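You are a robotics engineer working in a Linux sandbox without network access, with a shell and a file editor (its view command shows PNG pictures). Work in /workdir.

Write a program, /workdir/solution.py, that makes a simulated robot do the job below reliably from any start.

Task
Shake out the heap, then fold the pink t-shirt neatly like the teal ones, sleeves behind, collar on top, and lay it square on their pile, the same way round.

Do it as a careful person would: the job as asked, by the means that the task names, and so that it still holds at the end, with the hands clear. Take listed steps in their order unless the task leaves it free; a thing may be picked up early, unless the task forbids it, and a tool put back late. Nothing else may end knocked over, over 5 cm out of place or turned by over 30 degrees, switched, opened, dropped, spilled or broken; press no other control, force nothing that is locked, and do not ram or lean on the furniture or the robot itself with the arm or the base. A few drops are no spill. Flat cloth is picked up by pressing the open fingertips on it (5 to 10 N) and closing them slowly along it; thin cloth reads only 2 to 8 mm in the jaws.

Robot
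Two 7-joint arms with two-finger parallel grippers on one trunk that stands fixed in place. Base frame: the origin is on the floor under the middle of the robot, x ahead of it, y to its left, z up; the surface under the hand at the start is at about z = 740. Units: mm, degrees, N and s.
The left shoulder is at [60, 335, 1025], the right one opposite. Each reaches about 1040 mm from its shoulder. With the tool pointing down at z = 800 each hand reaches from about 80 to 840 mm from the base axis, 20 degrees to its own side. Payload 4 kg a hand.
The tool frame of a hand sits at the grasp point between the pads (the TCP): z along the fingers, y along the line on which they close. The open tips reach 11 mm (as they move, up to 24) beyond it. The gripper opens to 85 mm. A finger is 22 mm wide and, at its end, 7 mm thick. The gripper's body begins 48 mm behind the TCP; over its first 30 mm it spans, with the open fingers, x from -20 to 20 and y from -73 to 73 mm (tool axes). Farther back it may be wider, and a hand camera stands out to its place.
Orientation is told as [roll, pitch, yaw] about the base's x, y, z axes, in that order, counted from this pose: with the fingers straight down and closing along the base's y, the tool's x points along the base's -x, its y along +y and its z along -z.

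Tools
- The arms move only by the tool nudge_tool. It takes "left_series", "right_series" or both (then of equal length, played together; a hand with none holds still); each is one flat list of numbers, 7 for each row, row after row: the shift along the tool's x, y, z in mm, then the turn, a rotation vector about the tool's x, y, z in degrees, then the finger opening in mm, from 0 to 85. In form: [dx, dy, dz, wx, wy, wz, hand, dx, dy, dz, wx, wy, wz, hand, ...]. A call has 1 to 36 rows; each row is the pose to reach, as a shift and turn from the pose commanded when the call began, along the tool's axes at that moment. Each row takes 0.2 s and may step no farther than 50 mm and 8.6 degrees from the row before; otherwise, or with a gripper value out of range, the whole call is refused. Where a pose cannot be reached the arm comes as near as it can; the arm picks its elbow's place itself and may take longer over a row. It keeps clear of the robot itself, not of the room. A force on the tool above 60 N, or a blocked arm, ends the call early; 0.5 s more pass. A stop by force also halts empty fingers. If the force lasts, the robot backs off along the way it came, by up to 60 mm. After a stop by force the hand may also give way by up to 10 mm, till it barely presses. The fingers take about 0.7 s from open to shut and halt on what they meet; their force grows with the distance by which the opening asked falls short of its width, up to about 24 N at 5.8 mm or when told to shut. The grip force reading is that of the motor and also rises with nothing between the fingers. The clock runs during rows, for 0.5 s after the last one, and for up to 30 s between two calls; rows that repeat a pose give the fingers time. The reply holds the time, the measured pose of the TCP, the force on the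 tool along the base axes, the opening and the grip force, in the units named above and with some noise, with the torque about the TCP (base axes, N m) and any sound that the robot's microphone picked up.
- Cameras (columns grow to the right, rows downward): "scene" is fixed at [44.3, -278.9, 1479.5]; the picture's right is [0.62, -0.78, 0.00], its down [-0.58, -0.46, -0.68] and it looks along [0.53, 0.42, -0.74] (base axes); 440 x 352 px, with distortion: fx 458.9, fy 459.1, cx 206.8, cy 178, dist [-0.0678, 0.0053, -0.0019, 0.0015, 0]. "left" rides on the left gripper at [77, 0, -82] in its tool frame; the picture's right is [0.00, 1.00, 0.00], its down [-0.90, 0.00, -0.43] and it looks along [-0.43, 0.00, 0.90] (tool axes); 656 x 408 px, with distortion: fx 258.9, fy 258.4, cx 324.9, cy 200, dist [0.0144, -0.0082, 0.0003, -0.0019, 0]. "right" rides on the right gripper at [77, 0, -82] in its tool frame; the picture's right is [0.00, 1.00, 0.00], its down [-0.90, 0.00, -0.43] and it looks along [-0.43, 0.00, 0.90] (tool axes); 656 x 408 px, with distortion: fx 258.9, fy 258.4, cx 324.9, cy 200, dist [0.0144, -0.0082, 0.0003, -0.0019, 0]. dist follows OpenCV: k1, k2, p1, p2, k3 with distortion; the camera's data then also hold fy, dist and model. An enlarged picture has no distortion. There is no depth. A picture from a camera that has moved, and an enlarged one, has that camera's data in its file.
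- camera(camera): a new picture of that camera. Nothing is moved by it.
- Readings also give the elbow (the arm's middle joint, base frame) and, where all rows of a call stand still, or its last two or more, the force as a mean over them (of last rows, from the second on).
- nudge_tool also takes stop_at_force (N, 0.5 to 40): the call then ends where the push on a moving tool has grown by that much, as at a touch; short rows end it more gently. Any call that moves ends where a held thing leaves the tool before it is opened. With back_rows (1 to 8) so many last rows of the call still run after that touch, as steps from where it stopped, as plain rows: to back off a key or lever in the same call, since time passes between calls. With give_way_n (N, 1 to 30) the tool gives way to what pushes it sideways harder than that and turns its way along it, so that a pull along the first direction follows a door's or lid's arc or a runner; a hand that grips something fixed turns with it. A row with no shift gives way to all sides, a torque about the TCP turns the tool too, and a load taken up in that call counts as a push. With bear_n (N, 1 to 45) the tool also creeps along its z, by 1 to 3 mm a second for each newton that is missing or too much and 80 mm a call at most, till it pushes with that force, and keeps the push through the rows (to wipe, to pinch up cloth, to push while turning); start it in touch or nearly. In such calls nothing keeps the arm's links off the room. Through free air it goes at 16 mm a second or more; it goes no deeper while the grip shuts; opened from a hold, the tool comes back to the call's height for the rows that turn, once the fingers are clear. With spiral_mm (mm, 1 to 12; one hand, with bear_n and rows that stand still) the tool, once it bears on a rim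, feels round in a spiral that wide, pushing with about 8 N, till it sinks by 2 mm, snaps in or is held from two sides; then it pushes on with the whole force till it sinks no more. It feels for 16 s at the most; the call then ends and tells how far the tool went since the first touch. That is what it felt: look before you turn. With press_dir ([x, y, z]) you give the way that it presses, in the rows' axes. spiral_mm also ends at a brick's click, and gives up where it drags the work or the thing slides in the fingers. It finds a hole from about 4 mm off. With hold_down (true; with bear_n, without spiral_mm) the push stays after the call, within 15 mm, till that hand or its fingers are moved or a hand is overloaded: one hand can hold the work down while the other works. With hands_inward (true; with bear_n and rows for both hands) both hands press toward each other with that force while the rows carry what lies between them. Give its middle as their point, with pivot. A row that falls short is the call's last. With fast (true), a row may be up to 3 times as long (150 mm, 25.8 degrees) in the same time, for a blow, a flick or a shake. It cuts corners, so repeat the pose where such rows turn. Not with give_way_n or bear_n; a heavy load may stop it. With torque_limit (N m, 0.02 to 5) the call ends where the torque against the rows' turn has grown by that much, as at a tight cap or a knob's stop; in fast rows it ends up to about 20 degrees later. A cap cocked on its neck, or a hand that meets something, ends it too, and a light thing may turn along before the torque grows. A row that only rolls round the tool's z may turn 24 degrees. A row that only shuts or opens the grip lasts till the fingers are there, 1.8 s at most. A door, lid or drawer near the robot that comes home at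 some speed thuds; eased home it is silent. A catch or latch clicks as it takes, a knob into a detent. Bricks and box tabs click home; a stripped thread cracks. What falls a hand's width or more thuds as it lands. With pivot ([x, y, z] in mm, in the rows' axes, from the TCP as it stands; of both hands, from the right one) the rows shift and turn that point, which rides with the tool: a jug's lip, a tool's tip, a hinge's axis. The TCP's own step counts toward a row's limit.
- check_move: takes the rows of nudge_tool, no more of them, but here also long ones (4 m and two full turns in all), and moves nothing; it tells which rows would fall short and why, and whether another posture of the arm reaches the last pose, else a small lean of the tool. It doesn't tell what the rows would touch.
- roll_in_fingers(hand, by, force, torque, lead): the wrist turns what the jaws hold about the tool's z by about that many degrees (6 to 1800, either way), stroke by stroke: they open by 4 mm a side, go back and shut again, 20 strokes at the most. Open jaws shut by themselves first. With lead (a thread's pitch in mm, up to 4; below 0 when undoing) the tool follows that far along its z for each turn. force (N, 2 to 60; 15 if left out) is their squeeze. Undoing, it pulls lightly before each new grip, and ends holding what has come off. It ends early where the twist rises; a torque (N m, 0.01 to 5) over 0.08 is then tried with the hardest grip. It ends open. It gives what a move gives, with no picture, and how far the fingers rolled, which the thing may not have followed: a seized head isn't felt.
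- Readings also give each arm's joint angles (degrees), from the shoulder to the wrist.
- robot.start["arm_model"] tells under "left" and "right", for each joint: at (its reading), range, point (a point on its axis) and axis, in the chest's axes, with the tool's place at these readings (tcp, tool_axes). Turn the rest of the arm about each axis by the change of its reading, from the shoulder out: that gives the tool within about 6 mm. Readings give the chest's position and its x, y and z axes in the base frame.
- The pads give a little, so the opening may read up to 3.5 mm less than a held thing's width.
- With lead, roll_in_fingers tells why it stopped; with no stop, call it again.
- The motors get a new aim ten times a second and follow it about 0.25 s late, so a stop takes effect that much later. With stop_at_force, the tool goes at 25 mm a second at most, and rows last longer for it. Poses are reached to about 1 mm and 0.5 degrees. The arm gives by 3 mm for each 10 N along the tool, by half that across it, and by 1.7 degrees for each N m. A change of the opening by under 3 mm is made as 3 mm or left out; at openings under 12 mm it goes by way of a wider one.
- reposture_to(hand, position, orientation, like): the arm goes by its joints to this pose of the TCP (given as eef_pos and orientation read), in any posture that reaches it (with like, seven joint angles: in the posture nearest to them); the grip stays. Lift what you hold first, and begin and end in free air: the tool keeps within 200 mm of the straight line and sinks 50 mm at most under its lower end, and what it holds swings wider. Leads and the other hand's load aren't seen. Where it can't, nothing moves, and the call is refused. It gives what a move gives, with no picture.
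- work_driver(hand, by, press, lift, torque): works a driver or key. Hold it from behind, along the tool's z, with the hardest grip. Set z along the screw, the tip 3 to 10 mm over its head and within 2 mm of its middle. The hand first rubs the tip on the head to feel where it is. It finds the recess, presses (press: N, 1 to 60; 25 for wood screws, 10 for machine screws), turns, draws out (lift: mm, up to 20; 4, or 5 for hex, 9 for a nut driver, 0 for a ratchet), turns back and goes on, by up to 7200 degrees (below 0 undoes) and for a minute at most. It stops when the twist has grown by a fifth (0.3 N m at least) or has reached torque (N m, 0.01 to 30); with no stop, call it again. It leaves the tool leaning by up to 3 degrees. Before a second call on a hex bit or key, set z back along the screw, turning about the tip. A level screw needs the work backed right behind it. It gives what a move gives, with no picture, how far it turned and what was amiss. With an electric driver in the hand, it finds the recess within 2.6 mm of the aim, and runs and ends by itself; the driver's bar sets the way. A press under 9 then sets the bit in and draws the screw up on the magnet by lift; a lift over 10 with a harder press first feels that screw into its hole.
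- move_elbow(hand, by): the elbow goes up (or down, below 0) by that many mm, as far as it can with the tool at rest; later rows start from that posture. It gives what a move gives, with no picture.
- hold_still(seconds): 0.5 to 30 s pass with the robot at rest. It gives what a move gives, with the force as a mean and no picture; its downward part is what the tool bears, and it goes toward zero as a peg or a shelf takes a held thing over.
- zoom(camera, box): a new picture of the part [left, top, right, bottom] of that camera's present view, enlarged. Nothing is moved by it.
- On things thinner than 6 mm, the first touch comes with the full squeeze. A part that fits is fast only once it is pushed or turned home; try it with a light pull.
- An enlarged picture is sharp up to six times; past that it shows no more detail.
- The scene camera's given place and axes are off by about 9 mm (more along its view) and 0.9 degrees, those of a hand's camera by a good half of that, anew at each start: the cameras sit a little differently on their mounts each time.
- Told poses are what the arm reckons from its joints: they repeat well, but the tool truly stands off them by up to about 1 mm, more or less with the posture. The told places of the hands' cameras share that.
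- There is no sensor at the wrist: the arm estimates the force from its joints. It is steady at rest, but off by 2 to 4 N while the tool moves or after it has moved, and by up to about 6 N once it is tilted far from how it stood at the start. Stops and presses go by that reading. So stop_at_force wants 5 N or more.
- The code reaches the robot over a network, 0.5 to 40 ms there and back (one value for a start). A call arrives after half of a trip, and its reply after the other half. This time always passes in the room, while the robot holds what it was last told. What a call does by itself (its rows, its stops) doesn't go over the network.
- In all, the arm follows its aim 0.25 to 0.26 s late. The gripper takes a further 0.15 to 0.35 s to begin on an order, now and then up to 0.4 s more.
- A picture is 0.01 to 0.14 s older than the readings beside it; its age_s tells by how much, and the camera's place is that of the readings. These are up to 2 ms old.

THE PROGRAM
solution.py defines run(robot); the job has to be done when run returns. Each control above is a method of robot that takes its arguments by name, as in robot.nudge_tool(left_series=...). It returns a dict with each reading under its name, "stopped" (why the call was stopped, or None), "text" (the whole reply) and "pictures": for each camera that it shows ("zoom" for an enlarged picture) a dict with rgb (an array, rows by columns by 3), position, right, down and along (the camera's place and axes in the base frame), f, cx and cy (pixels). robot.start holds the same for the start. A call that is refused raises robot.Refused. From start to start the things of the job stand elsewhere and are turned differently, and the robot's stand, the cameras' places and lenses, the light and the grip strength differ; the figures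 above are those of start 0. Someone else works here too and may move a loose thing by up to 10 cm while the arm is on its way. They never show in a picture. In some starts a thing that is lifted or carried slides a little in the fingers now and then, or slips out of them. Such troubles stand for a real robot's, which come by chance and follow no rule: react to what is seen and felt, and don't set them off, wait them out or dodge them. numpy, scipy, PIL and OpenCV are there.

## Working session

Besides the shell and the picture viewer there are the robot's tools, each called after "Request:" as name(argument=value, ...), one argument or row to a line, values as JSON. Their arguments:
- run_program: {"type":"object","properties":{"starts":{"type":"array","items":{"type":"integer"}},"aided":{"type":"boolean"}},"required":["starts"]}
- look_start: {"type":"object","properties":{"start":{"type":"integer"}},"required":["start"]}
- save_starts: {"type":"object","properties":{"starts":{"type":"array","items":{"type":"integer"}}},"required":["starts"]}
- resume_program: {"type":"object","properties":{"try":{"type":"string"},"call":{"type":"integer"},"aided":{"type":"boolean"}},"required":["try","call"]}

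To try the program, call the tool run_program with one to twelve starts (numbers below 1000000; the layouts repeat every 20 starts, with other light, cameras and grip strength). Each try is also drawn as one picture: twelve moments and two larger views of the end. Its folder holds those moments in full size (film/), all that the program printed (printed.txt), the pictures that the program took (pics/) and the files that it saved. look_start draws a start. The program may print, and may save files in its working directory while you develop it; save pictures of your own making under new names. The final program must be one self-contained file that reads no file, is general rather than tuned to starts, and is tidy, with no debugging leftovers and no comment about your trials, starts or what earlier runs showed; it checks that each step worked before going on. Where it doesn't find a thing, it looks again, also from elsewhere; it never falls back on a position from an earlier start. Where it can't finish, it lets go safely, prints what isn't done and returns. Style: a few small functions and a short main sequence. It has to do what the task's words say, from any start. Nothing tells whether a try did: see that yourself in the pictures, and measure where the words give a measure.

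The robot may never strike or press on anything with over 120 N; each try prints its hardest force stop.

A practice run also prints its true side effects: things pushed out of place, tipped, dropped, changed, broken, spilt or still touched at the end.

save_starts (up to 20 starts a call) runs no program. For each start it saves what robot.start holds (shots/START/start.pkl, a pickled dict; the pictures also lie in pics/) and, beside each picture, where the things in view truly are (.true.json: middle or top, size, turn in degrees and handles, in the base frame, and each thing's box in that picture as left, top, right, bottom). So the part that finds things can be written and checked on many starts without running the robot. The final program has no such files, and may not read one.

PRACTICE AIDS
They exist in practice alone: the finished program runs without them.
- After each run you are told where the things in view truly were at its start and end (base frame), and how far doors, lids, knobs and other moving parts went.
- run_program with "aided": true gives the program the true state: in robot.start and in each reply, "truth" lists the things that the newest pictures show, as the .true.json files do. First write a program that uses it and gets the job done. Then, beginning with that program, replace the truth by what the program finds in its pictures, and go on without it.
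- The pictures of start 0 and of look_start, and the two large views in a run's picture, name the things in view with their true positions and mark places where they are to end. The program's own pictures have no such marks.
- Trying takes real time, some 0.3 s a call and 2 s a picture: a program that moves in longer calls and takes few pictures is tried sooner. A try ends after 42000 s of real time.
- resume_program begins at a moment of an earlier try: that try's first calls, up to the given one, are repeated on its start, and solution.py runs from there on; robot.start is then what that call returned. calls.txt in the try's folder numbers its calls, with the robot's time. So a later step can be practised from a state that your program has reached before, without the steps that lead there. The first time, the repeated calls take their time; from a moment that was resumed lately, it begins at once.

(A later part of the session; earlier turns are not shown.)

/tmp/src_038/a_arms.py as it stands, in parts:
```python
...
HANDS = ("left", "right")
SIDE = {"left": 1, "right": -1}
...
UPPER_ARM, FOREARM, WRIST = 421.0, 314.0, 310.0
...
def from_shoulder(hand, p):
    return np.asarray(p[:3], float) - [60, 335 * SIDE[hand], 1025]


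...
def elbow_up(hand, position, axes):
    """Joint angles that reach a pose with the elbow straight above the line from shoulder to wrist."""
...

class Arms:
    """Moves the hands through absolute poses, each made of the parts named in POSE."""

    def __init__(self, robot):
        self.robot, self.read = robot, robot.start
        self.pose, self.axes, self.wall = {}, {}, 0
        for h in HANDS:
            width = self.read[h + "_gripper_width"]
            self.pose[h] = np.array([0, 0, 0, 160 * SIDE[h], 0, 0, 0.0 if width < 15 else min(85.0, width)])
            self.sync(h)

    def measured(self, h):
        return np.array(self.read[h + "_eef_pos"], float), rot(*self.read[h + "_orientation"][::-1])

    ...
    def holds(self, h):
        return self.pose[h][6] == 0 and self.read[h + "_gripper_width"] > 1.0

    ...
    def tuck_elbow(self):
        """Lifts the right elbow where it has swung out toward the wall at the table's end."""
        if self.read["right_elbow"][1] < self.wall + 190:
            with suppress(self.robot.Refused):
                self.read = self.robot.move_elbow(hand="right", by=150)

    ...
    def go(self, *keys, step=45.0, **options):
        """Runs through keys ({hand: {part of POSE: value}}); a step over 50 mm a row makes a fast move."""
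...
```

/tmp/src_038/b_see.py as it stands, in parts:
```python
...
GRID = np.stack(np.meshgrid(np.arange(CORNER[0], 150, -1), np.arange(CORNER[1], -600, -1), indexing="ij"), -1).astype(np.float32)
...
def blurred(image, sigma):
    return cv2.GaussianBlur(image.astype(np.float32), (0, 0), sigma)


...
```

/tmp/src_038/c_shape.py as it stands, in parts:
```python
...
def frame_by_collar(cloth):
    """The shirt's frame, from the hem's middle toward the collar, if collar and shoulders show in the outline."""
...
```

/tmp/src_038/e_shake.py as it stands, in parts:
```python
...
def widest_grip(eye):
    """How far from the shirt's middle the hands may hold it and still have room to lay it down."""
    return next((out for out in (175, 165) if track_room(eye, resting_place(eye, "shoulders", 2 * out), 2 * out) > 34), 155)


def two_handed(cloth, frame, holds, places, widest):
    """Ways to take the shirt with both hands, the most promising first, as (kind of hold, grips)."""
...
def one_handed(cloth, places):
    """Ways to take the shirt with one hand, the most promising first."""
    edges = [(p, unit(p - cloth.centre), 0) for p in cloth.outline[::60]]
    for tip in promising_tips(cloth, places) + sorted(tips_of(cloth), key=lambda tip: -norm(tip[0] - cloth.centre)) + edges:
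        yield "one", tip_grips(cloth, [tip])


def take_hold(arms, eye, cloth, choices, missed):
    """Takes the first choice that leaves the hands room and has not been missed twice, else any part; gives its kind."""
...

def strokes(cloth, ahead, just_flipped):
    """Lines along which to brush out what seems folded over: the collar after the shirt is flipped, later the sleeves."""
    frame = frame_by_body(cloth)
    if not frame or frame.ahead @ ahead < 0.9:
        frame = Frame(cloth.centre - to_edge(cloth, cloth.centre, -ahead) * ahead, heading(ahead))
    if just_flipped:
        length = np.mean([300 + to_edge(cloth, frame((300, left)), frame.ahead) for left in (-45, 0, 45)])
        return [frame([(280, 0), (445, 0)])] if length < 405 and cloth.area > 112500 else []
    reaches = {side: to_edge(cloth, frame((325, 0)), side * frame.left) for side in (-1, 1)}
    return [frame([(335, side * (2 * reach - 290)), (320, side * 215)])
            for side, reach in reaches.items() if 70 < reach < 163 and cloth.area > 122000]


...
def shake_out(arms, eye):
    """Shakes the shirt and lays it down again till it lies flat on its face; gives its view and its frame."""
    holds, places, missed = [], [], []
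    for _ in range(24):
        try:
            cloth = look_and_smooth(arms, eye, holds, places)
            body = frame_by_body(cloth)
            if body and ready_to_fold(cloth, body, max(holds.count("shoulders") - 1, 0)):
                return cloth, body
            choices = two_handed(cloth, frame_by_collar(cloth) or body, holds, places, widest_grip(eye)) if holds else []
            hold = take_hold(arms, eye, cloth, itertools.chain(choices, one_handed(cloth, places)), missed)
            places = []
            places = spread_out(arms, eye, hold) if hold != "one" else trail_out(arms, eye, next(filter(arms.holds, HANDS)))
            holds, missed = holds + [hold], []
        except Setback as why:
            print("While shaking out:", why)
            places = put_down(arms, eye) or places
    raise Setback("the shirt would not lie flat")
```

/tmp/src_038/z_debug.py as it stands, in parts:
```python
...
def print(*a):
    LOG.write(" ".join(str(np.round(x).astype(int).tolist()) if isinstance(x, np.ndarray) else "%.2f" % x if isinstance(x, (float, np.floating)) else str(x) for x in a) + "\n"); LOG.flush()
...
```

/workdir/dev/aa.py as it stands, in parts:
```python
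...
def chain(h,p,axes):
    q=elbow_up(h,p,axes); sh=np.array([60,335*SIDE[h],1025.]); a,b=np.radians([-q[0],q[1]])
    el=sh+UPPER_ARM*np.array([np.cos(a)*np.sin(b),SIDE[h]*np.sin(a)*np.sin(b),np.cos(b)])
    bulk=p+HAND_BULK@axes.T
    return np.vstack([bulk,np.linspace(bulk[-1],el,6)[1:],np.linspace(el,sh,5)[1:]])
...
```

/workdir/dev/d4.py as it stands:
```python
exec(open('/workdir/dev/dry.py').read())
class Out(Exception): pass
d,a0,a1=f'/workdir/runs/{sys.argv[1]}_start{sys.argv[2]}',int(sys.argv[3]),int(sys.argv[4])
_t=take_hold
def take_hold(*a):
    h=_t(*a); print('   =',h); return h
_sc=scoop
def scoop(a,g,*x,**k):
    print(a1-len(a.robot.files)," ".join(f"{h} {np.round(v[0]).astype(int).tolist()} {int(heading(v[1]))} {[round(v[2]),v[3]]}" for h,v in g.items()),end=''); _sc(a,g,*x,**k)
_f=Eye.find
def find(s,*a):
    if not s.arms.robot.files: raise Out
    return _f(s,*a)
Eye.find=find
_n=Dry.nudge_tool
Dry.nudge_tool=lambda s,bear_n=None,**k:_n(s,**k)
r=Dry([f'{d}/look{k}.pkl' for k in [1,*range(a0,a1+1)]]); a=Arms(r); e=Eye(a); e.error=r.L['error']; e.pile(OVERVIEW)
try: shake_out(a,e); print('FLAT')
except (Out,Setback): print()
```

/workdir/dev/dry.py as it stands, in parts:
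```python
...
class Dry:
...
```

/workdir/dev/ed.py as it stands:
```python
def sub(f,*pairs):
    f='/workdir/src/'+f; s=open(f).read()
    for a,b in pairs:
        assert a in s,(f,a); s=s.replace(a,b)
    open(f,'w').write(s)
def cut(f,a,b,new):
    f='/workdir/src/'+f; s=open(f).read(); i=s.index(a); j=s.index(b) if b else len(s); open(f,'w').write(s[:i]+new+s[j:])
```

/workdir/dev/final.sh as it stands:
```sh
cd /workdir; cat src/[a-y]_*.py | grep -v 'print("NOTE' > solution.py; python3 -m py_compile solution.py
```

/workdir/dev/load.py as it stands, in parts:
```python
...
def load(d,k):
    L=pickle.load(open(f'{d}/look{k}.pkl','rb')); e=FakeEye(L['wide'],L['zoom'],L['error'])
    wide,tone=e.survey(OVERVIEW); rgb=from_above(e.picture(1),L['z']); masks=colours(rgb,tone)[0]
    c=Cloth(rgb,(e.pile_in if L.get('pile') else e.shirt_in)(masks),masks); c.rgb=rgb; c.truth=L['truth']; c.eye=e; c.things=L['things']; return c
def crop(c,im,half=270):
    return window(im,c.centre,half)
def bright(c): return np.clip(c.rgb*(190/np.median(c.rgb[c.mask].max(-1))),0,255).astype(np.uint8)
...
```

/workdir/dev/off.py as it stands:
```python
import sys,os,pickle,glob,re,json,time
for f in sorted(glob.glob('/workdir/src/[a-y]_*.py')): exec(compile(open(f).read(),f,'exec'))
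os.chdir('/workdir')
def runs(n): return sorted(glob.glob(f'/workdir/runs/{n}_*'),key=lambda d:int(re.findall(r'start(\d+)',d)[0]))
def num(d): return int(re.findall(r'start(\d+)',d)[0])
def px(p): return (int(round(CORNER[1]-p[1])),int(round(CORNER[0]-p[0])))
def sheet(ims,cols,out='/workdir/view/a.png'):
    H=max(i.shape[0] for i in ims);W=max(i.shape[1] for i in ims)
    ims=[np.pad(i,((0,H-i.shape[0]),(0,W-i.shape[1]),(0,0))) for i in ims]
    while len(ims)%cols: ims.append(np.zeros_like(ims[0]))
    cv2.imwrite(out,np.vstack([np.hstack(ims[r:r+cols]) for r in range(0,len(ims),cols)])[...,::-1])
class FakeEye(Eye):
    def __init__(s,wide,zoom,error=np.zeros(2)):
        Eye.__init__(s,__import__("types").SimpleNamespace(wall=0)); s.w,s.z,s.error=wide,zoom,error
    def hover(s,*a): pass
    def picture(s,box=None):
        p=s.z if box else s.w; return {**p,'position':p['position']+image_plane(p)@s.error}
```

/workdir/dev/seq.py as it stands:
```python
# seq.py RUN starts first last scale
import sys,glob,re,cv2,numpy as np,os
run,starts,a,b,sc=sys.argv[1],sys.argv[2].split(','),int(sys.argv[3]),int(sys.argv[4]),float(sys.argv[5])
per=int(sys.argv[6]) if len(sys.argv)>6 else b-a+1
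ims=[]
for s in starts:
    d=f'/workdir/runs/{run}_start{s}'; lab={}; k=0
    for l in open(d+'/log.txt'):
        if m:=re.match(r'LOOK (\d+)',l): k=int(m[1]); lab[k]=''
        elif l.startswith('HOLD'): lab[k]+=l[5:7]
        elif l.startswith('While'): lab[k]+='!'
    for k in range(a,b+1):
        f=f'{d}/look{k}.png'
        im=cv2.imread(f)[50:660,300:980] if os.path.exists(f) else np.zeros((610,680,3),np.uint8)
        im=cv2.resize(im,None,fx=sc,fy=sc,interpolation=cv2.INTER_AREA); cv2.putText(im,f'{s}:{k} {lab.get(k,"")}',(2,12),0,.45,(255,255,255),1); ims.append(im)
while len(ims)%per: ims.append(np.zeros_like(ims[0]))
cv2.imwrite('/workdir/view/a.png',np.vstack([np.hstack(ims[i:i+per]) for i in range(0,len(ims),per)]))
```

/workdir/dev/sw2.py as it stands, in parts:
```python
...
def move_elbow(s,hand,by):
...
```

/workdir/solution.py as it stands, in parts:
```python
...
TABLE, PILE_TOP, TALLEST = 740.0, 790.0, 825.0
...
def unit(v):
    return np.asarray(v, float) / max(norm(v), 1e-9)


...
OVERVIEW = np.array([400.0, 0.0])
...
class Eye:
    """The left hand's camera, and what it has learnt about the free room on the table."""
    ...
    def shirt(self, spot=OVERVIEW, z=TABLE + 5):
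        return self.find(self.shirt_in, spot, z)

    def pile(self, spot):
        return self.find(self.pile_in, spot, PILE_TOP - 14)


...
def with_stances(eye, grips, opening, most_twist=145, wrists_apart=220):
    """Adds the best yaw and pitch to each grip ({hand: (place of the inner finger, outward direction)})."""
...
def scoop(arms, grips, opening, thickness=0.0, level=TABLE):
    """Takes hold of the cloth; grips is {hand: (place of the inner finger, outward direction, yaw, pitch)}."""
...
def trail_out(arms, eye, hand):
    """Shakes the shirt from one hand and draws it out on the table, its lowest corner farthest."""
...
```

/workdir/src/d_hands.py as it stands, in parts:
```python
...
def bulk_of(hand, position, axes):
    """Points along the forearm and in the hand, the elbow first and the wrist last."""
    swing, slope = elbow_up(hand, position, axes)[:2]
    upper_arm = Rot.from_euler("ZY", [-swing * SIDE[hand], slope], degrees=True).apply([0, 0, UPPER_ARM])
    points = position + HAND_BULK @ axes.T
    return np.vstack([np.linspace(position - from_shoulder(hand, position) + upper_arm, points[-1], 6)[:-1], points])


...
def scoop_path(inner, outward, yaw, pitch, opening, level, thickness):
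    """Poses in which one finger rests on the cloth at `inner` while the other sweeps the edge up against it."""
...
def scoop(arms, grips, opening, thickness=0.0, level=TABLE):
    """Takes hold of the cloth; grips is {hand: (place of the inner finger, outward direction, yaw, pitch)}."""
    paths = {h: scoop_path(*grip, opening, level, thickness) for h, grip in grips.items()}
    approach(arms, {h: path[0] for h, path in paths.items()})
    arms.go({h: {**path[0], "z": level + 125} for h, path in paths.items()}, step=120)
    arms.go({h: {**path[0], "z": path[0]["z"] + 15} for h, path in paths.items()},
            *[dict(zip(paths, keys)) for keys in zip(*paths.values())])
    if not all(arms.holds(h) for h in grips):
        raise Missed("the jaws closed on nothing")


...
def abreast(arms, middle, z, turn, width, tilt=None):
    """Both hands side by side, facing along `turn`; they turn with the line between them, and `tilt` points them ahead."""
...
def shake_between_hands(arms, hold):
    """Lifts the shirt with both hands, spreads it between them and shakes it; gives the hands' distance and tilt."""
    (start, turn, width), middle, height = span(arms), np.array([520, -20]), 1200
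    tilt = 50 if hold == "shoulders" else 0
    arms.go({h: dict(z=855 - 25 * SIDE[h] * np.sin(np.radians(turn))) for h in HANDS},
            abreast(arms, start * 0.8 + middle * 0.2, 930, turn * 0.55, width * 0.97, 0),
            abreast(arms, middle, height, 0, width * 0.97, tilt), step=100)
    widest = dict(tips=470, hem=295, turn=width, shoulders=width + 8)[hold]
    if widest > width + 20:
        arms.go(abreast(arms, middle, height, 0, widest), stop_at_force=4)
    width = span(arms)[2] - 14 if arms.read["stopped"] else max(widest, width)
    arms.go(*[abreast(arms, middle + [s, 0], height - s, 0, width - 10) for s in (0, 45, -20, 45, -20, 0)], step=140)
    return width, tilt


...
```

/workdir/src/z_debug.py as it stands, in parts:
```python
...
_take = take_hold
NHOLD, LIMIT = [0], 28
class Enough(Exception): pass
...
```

```bash
cd /workdir; python3 - <<'E'
exec(open('/workdir/dev/ed.py').read())
sub('d_hands.py',('''930, turn * 0.55, width * 0.97, 0),
            abreast(arms, middle, height, 0, width * 0.97, tilt), step=100)''','''930, turn * 0.55, width * 0.97), step=100)
    arms.go(abreast(arms, middle, height, 0, width * 0.97, tilt), step=100)'''),
('''    swing, slope = elbow_up(hand, position, axes)[:2]
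    upper_arm = Rot.from_euler("ZY", [-swing * SIDE[hand], slope], degrees=True).apply([0, 0, UPPER_ARM])
''',''),
('position - from_shoulder(hand, position) + upper_arm, points[-1]','elbow_place(hand, position, axes), points[-1]'))
sub('a_arms.py',('''class Arms:''','''def elbow_place(hand, position, axes):
    swing, slope = elbow_up(hand, position, axes)[:2]
    upper_arm = Rot.from_euler("ZY", [-swing * SIDE[hand], slope], degrees=True).apply([0, 0, UPPER_ARM])
    return position - from_shoulder(hand, position) + upper_arm


class Arms:'''),
('''        """Lifts the right elbow where it has swung out toward the wall at the table's end."""
        if self.read["right_elbow"][1] < self.wall + 190:
''','''        """Lifts the right elbow where it is swinging out toward the wall at the table's end."""
        y = self.read["right_elbow"][1]
        drift = elbow_place("right", *self.measured("right"))[1] - y
        if drift > 15 and y - drift < self.wall + 190:
'''))
E
(timeout 570 python3 dev/sw3.py 1 > /tmp/a1.txt 2>&1 & timeout 570 python3 dev/sw3.py 2 > /tmp/a2.txt 2>&1; wait); cat /tmp/a1.txt /tmp/a2.txt; sed -i 's/930, turn \* 0.55, width \* 0.97), step/930, turn * 0.55, width * 0.97, 0), step/' src/d_hands.py;  (timeout 570 python3 dev/sw3.py 1 > /tmp/a1.txt 2>&1 & timeout 570 python3 dev/sw3.py 2 > /tmp/a2.txt 2>&1; wait); cat /tmp/a1.txt /tmp/a2.txt
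```

```text
hem -469 [ 484. -103. 1132.] left [540, 12] [-2, -6] right [342, 20] [-182, 24]
[-469. -394. -383. -378. -377. -335.]
hem -547 [ 507. -228.  930.] left [747, -51] [199, 36] right [479, -198] [-151, 18]
hem -470 [ 501. -202.  930.] left [733, -128] [187, 30] right [491, -158] [-173, 24]
shoulders -459 [ 523. -187.  930.] left [773, -85] [191, 30] right [514, -136] [-169, 24]
shoulders -435 [ 500. -241.  930.] left [786, -105] [196, 42] right [475, -193] [-164, 18]
turn -520 [ 478. -192.  930.] left [607, -76] [35, 12] right [453, -183] [-145, 18]
[-547. -464. -406. -389. -380. -335.]
turn -431 [ 523. -146.  930.] left [726, -115] [175, 24] right [533, -97] [-185, 30]
[-431. -408. -386. -381. -377. -335.]
hem -466 [ 507. -228.  930.] left [747, -51] [199, 36] right [479, -198] [-151, 18]
hem -436 [ 501. -202.  930.] left [733, -128] [187, 30] right [491, -158] [-173, 24]
turn -536 [ 478. -192.  930.] left [607, -76] [35, 12] right [453, -183] [-145, 18]
hem -459 [ 481. -108. 1132.] left [516, -8] [2, 6] right [324, -16] [-178, 18]
[-536. -446. -394. -385. -378. -336.]
```

```bash
cd /workdir; cat > /tmp/p1.py <<'E'
def tuck_elbow(self):
    y = self.read["right_elbow"][1]
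    drift = elbow_place("right", *self.measured("right"))[1] - y
    if drift > 15 and y < self.wall + (190 if self.pose["right"][2] < 900 else 270):
        self.read = self.robot.move_elbow(hand="right", by=150)
Arms.tuck_elbow=tuck_elbow
E
export PATCH=/tmp/p1.py; (timeout 570 python3 dev/sw3.py 1 > /tmp/a1.txt 2>&1 & timeout 570 python3 dev/sw3.py 2 > /tmp/a2.txt 2>&1; wait); cat /tmp/a1.txt /tmp/a2.txt; (timeout 570 python3 dev/sw3.py 3 > /tmp/a1.txt 2>&1 & timeout 570 python3 dev/sw3.py 4 > /tmp/a2.txt 2>&1; wait); cat /tmp/a1.txt /tmp/a2.txt
```

```text
turn -431 [ 523. -146.  930.] left [726, -115] [175, 24] right [533, -97] [-185, 30]
[-431. -405. -385. -381. -379. -335.]
hem -436 [ 501. -202.  930.] left [733, -128] [187, 30] right [491, -158] [-173, 24]
hem -459 [ 481. -108. 1132.] left [516, -8] [2, 6] right [324, -16] [-178, 18]
[-459. -396. -389. -384. -380. -335.]
shoulders -427 [ 504. -153.  930.] left [729, -128] [170, 24] right [512, -92] [-190, 30]
[-427. -387. -384. -381. -377. -335.]
hem -424 [ 490. -195.  930.] left [666, -111] [17, -12] right [473, -169] [-153, 24]
shoulders -420 [ 503. -210.  930.] left [742, -117] [191, 30] right [489, -168] [-169, 24]
[-424. -399. -385. -383. -378. -335.]
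```

```bash
cd /workdir; python3 - <<'E'
exec(open('/workdir/dev/ed.py').read())
cut('a_arms.py','    def tuck_elbow','            with suppress(self.robot.Refused):','''    def tuck_elbow(self):
        """Lifts the right elbow where it has swung out toward the wall at the table's end."""
        margin = 190 if self.pose["right"][2] < 900 else 270
        if self.read["right_elbow"][1] < min(self.wall + margin, elbow_place("right", *self.measured("right"))[1] - 15):
''')
sub('a_arms.py',('''        self.pose, self.axes, self.wall = {}, {}, 0
''','''        self.pose, self.axes, self.wall = {}, {}, 0
        self.extra_press = dict.fromkeys(HANDS, 0.0)
'''))
sub('d_hands.py',('''    """Takes hold of the cloth; grips is {hand: (place of the inner finger, outward direction, yaw, pitch)}."""
    paths = {h: scoop_path(*grip, opening, level, thickness) for h, grip in grips.items()}
''','''    """Takes hold of the cloth; a hand that has just missed it presses on it harder.

    grips is {hand: (place of the inner finger, outward direction, yaw, pitch)}.
    """
    paths = {h: scoop_path(*grip, opening, level - arms.extra_press[h], thickness) for h, grip in grips.items()}
'''),('''    if not all(arms.holds(h) for h in grips):
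''','''    for h in grips:
        arms.extra_press[h] = arms.extra_press[h] / 2 if arms.holds(h) else min(arms.extra_press[h] + 1, 3)
    if not all(arms.holds(h) for h in grips):
'''))
E
sh dev/final.sh; python3 dev/seq.py 038 109 5 36 0.3 8; python3 dev/d4.py 038 109 2 25 | cut -c1-100
```

```text
2 right [547, -60] -72 [-162, 0]   = one
3 left [570, -106] -81 [8, 0] right [323, -170] -81 [-172, 0]   = hem
4 left [336, 115] -177 [92, 0] right [343, -168] -177 [-88, 0]   = hem
5 left [344, 172] 72 [183, 0] right [613, 130] 72 [-7, -12]   = turn
6 left [344, 16] 92 [182, 0] right [612, 24] 92 [2, -6]   = hem
7 left [330, 135] -175 [94, 0] right [351, -152] -175 [-86, 0]   = hem
8 left [311, 123] -169 [101, 0] right [364, -163] -169 [-79, 0]   = hem
9 left [652, -35] -69 [21, -6] right [345, -151] -69 [-159, 0]   = tips
10 left [576, -103] -64 [26, -6] right [371, -230] -64 [-154, 6]   = hem
11 left [327, 114] -172 [98, 0] right [364, -131] -172 [-82, 0]   = hem
12 left [320, 119] -170 [100, 0] right [364, -136] -170 [-80, 0]   = hem
13 right [658, 84] 40 [-210, 30]   = one
14 left [699, -17] -70 [20, -18] right [304, -166] -70 [-160, -6]   = tips
15 left [282, 110] 54 [144, 0] right [451, -11] 54 [-36, 18]   = hem
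16 left [348, 125] 177 [87, 12] right [341, -75] 177 [-93, 12]   = hem
17 left [323, 126] -173 [97, 0] right [359, -159] -173 [-83, 0]   = turn
18 left [333, 24] 91 [182, 0] right [617, 33] 91 [2, -6]   = hem
19 left [314, 119] -170 [99, 0] right [354, -164] -170 [-81, 0]   = hem
20 right [668, 50] 20 [-269, -18]   = one
21 left [656, 95] 131 [42, 0] right [331, -189] 131 [-138, 0]   = tips
22 left [272, 149] 73 [163, -6] right [550, 61] 73 [-17, 0]   = hem
23 left [319, 119] -173 [97, 0] right [353, -162] -173 [-83, 0]   = turn
24 left [331, 24] 92 [183, 0] right [618, 37] 92 [3, -6]   = hem
25 left [314, 119] -173 [97, 0] right [346, -169] -173 [-83, 0]   = hem
```

View /workdir/view/a.png

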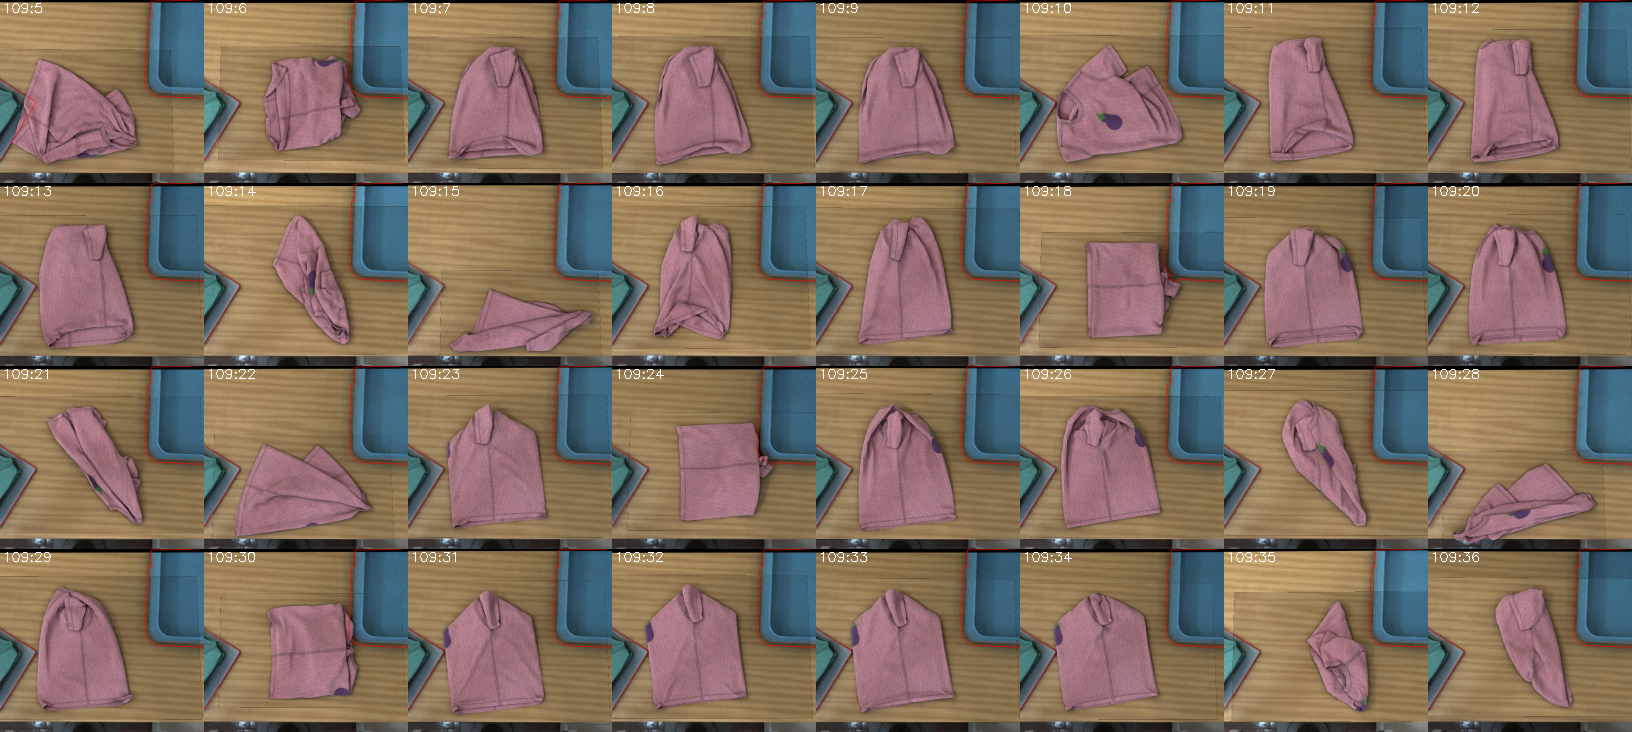

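```bash
cd /workdir; cat > /tmp/t.py <<'E'
import glob,re
for d in sorted(glob.glob('/workdir/runs/0[123]*')):
    try: L=open(d+'/log.txt').read().split('\n')
    except: continue
    seq=[]
    for l in L:
        if m:=re.match(r'LOOK (\d+) area (\d+)',l): seq.append((int(m[1]),int(m[2])))
        elif l.startswith('HOLD'): seq.append(l[5:8])
    hit=[i for i in range(3,len(seq)) if isinstance(seq[i],tuple) and seq[i-1]=='hem' and seq[i-3]=='hem' and seq[i][1]<112]
    if hit: print(d[-12:],[seq[i] for i in hit],' '.join(str(s[1]) if isinstance(s,tuple) else s for s in seq[hit[0]-3:hit[0]+13]))
E
python3 /tmp/t.py; cat > /tmp/t2.py <<'E'
exec(open('/workdir/dev/load.py').read())
def top_sleeve(cloth, hem):
    inside = cloth.depth > 14
    creased = blurred(abs(blurred(cloth.light, 1.5) - blurred(cloth.light, 5)) * inside, 20)
    beyond = (norm(GRID - hem, axis=-1) > 260) & (cloth.depth > 30)
    return GRID.reshape(-1, 2)[np.argmax(creased * (beyond+.01))].astype(float)
ims=[]
for k in (7,8,9,11,12,13,16,17,19,20,23,25,26,29,31,32):
    c=load('runs/038_start109',k); hem=np.array([c.outline[:,0].min()+30,c.centre[1]]); p=top_sleeve(c,hem); im=bright(c); cv2.circle(im,px(p),12,(255,255,0),3); ims.append(cv2.resize(crop(c,im,230),None,fx=.43,fy=.43,interpolation=cv2.INTER_AREA))
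sheet(ims,8)
E
python3 /tmp/t2.py; grep -n camera runs/038_start109/calls.txt | head -14
```

```text
/026_start11 [(11, 78)] hem 79 hem 78 one 55 one 63 tip 81 sho 129
s/026_start8 [(5, 95)] hem 69 hem 95 tip 105 105 104 one 58 one 56 tip 55 one 67
s/030_start1 [(6, 97), (7, 101)] hem 106 hem 97 hem 101 one 65 tip 83 tip 97 hem 105 sho 128
/030_start16 [(6, 78), (9, 75), (10, 97)] hem 75 hem 78 tip 59 hem 60 hem 75 hem 97 one 64 tip 97
/034_start20 [(6, 105), (7, 110)] hem 102 hem 105 hem 110 sho 108 118 sho 120 124 sho 127 hem 132
/034_start27 [(6, 99), (7, 111)] hem 86 hem 99 hem 111 sho 113 118 sho 139 sho 148 113 81 38
/035_start49 [(21, 80)] hem 73 hem 80 tip 116 hem 90 hem 115 sho 115 124 sho 141 sho
/035_start51 [(6, 100), (7, 97)] hem 96 hem 100 hem 97 tip 115 hem 126 sho 127 sho 139 sho 141
/035_start52 [(6, 97)] hem 84 hem 97 sho 93 tip 120 sho 130 sho 142 sho 145 109 78
/035_start55 [(6, 106)] hem 106 hem 106 tip 117 hem 138 sho 121 sho 130 sho 140 sho 144
10:10 25.1 s camera
14:14 30.3 s camera
28:28 61.0 s camera
50:50 112.5 s camera
68:68 159.1 s camera
87:87 209.9 s camera
106:106 262.9 s camera
124:124 307.2 s camera
142:142 352.7 s camera
165:165 406.7 s camera
188:188 458.5 s camera
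207:207 504.5 s camera
226:226 550.2 s camera
240:240 582.4 s camera
```

View /workdir/view/a.png

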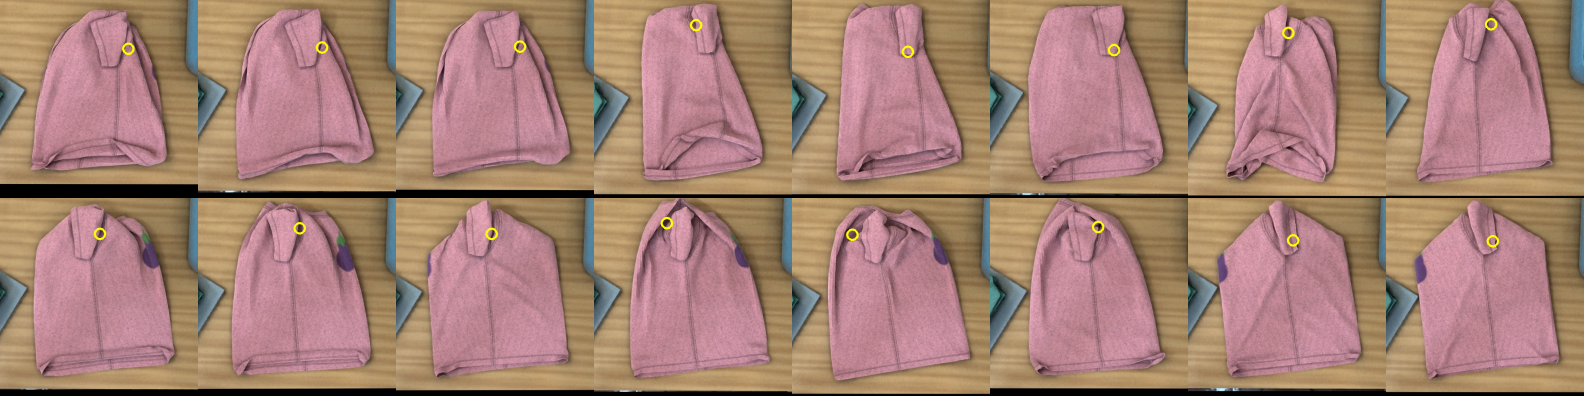

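```bash
cd /workdir; cat > /tmp/t2.py <<'E'
exec(open('/workdir/dev/load.py').read())
def top_sleeve(cloth, hem):
    shade = np.maximum(ndimage.grey_closing(cloth.light, 15) - cloth.light - 0.1, 0) * (cloth.depth > 6)
    ringed = blurred(np.minimum(shade, 0.3), 30) - 0.5*blurred(np.minimum(shade, 0.3), 12)
    beyond = (norm(GRID - hem, axis=-1) > 260) & (cloth.depth > 30)
    return GRID.reshape(-1, 2)[np.argmax(ringed + beyond)].astype(float)
ims=[]
for k in (7,8,9,11,12,13,16,17,19,20,23,25,26,29,31,32):
    c=load('runs/038_start109',k); hem=np.array([c.outline[:,0].min()+30,c.centre[1]]); p=top_sleeve(c,hem); im=bright(c); cv2.circle(im,px(p),12,(255,255,0),3); ims.append(cv2.resize(crop(c,im,230),None,fx=.43,fy=.43,interpolation=cv2.INTER_AREA))
sheet(ims,8)
E
python3 /tmp/t2.py; sed -n 136,146p runs/038_start109/calls.txt
```

```text
136 337.9 s nudge_tool
137 338.8 s nudge_tool
138 342.0 s reposture_to
139 346.9 s reposture_to
140 351.2 s reposture_to
141 352.7 s nudge_tool
142 352.7 s camera
143 353.4 s zoom
144 358.4 s reposture_to
145 364.6 s reposture_to
146 366.5 s reposture_to
```

View /workdir/view/a.png

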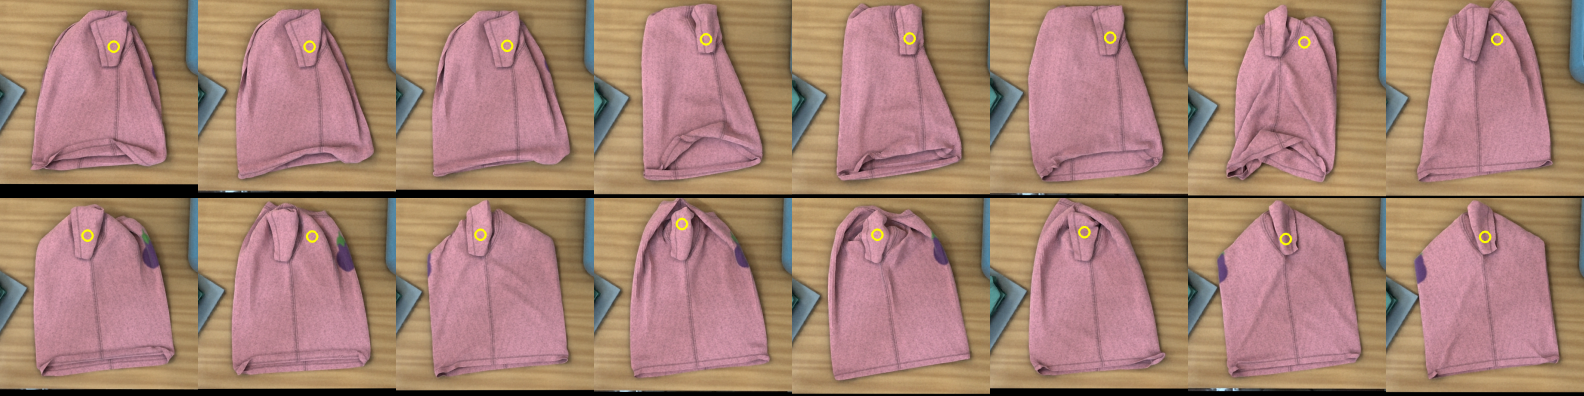

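```bash
cd /workdir; cp -r src /tmp/src_040a; python3 - <<'E'
exec(open('/workdir/dev/ed.py').read())
sub('e_shake.py',('''def strokes(''','''def take_top_sleeve(arms, eye, cloth, hem, missed):
    """Of a shirt flattened sideways, takes the sleeve that lies on top, without the layers under it."""
    sleeve, across = top_sleeve(cloth, np.mean(hem, 0)), unit(hem[0] - hem[1])
    missed.append([sleeve])
    scoop(arms, with_stances(eye, {"right": (sleeve - 35 * across, across)}, 70), 70, level=TABLE + 13)
    return "one"


def strokes('''),
('''            choices = two_handed(cloth, frame_by_collar(cloth) or body, holds, places, widest_grip(eye)) if holds else []
            hold = take_hold(arms, eye, cloth, itertools.chain(choices, one_handed(cloth, places)), missed)
''','''            choices = two_handed(cloth, frame_by_collar(cloth) or body, holds, places, widest_grip(eye)) if holds else []
            if holds[-2:] == ["hem"] * 2 and holds.count("hem") > 3 and 75000 < cloth.area < 108000 and not missed:
                hold = take_top_sleeve(arms, eye, cloth, places, missed)
            else:
                hold = take_hold(arms, eye, cloth, itertools.chain(choices, one_handed(cloth, places)), missed)
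'''))
open('/workdir/src/c_shape.py','a').write('''

def top_sleeve(cloth, hem):
    """The place, well away from the hem, that is most ringed with shadows, as a sleeve lying on top is."""
    shade = np.clip(ndimage.grey_closing(cloth.light, 15) - cloth.light - 0.1, 0, 0.3) * (cloth.depth > 6)
    possible = (norm(GRID - hem, axis=-1) > 260) & (cloth.depth > 30)
    return GRID.reshape(-1, 2)[np.argmax(possible + blurred(shade, 30) - blurred(shade, 12) / 2)].astype(float)
''')
E
sh dev/mk.sh; sed -i 's/holds, places, missed = \[\], \[\], \[\]/holds, places, missed = ["hem"]*4, [np.array([335.,135]),np.array([350.,-160])], []/; s/NHOLD, LIMIT = \[0\], 28/NHOLD, LIMIT = [0], 5/' solution.py; python3 -m py_compile solution.py; grep -n 'LIMIT = \|"hem"\]\*4' solution.py
cat > /tmp/t.py <<'E'
exec(open('/workdir/dev/dry.py').read())
r=Dry(['runs/038_start109/look1.pkl','runs/038_start109/look8.pkl'],True); a=Arms(r); e=Eye(a); e.error=r.L['error']; e.pile(OVERVIEW); c=e.shirt()
take_top_sleeve(a,e,c,[np.array([335.,135]),np.array([350.,-160])],[]); trail_out(a,e,'right')
E
python3 /tmp/t.py
```

```text
983:    holds, places, missed = ["hem"]*4, [np.array([335.,135]),np.array([350.,-160])], []
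1239:NHOLD, LIMIT = [0], 5
   left 1 [ 359.    0. 1245.] [  0.  22. 180.]
   left 1 [ 359.    0. 1245.] [  0.  22. 180.]
   right 1 [602. -34. 878.] [   0.    0. -177.]
   right 11 [604. -69. 774.] [   0.    0. -176.]
   right 10 [ 560.  -40. 1320.] [-16.  25. 176.]
   right 3 [ 788.   90. 1295.] [-43.  49. 160.]
   right 10 [ 320. -180.  774.] [   0.   -0. -180.]
   right 6 [ 291. -197.  864.] [   0.    0. -180.]
```

Request:
resume_program(
  try="038_start109",
  call=141,
  aided=true,
)

```text
start 109: the program ran to its end; ended at 630 s after 122 calls; force stops 0; side effects: none; picture: runs/040_start109/film.png
truly, at the start (base frame, mm): pink t-shirt middle [484.0, 19.0, 768.0], its own corners (two of the hem, then the upper outer ends) [[442.0, 69.0, 742.0], [417.0, -19.0, 742.0], [427.0, -59.0, 741.0], [493.0, 112.0, 741.0]], the middle of its top edge [555.0, -54.0, 742.0], 20% lying open; folded teal t-shirt middle [445.0, 331.0, 779.0], turned -120.0 degrees; folded teal t-shirt middle [453.0, 334.0, 758.0], turned -123.0 degrees; ironing pad middle [451.0, 332.0, 744.0], turned -122.0 degrees; washing tub middle [687.0, -342.0, 780.0], turned 178.0 degrees
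truly, at the end (base frame, mm): pink t-shirt middle [508.0, -18.0, 748.0], its own corners (two of the hem, then the upper outer ends) [[616.0, 145.0, 742.0], [737.0, -53.0, 742.0], [474.0, -186.0, 746.0], [383.0, 80.0, 741.0]], the middle of its top edge [366.0, -66.0, 770.0], 75% lying open; washing tub middle [687.0, -342.0, 780.0], turned 178.0 degrees
```

```bash
cd /workdir; grep -v '^  #' runs/040_start109/log.txt | cut -c1-170; grep -c ' mov ' runs/040_start109/log.txt; grep -o ' r\[.* e-[0-9]*' runs/040_start109/log.txt | grep -o 'e-[0-9]*' | sort | tail -3; python3 dev/seq.py 040 109 2 8 0.36 7
```

```text
LOOK 1 area 37 motif 0 open 0.62 [[344, -55, 747], [326, 31, 742], [579, 72, 741], [639, 12, 775], [628, 30, 753]] [[294, 140], [342, -173], [655, -63], [624, 98]] 785.00
LOOK 2 area 94 motif 0 open 0.62 [[344, -55, 747], [326, 31, 742], [579, 72, 741], [639, 12, 775], [628, 30, 753]] [[294, 140], [342, -173], [655, -63], [624, 98]] 785.00
SCOOP right [604, -72] 92 [-177, 0]
LOOK 3 area 45 motif 0 open 0.30 [[474, -81, 755], [495, -8, 742], [440, -115, 766], [326, -210, 787], [395, -163, 782]] [[274, -159], [308, -251], [518, -143], [495, 25]
SCOOP right [491, -5] 98 [-171, 0]
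HOLD one
LOOK 4 area 51 motif 0 open 0.34 [[435, -105, 766], [415, -134, 761], [576, -38, 757], [566, -25, 741], [654, -35, 763]] [[310, -151], [306, -193], [689, -70], [682, -13]
SCOOP right [672, -32] 36 [-233, 6]
HOLD one
LOOK 5 area 52 motif 1978 open 0.36 [[713, -9, 742], [644, 21, 749], [420, -131, 746], [565, -127, 742], [342, -195, 742]] [[290, -165], [299, -195], [719, -18], [643, 45
SCOOP left [694, -5] -67 [22, -12] right [299, -166] -67 [-158, -6]
HOLD tips
WIDTH x 400.80
LOOK 6 area 82 motif 490 open 0.55 [[309, 169, 742], [557, 93, 742], [541, -207, 750], [569, -56, 750], [378, -231, 754]] [[293, 166], [348, -259], [555, -207], [589, 91]
SCOOP left [301, 139] 75 [165, 0] right [571, 64] 75 [-15, 0]
HOLD hem
WIDTH x 295
LOOK 7 area 123 motif 1956 open 0.82 [[303, 124, 753], [340, -137, 751], [663, -115, 754], [639, 134, 741], [702, -19, 754]] [[295, 139], [326, -162], [677, -166], [666, 
SCOOP left [650, 110] 1 [92, 0] right [676, -93] 1 [-88, 18]
HOLD shoulders
WIDTH x 220.27
LOOK 8 area 111 motif 0 open 0.75 [[616, 145, 742], [737, -53, 742], [474, -186, 746], [383, 80, 741], [366, -66, 770]] [[331, 104], [401, -201], [750, -83], [661, 140]] 
NOTE enough
8
e-357
e-357
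e-358
```

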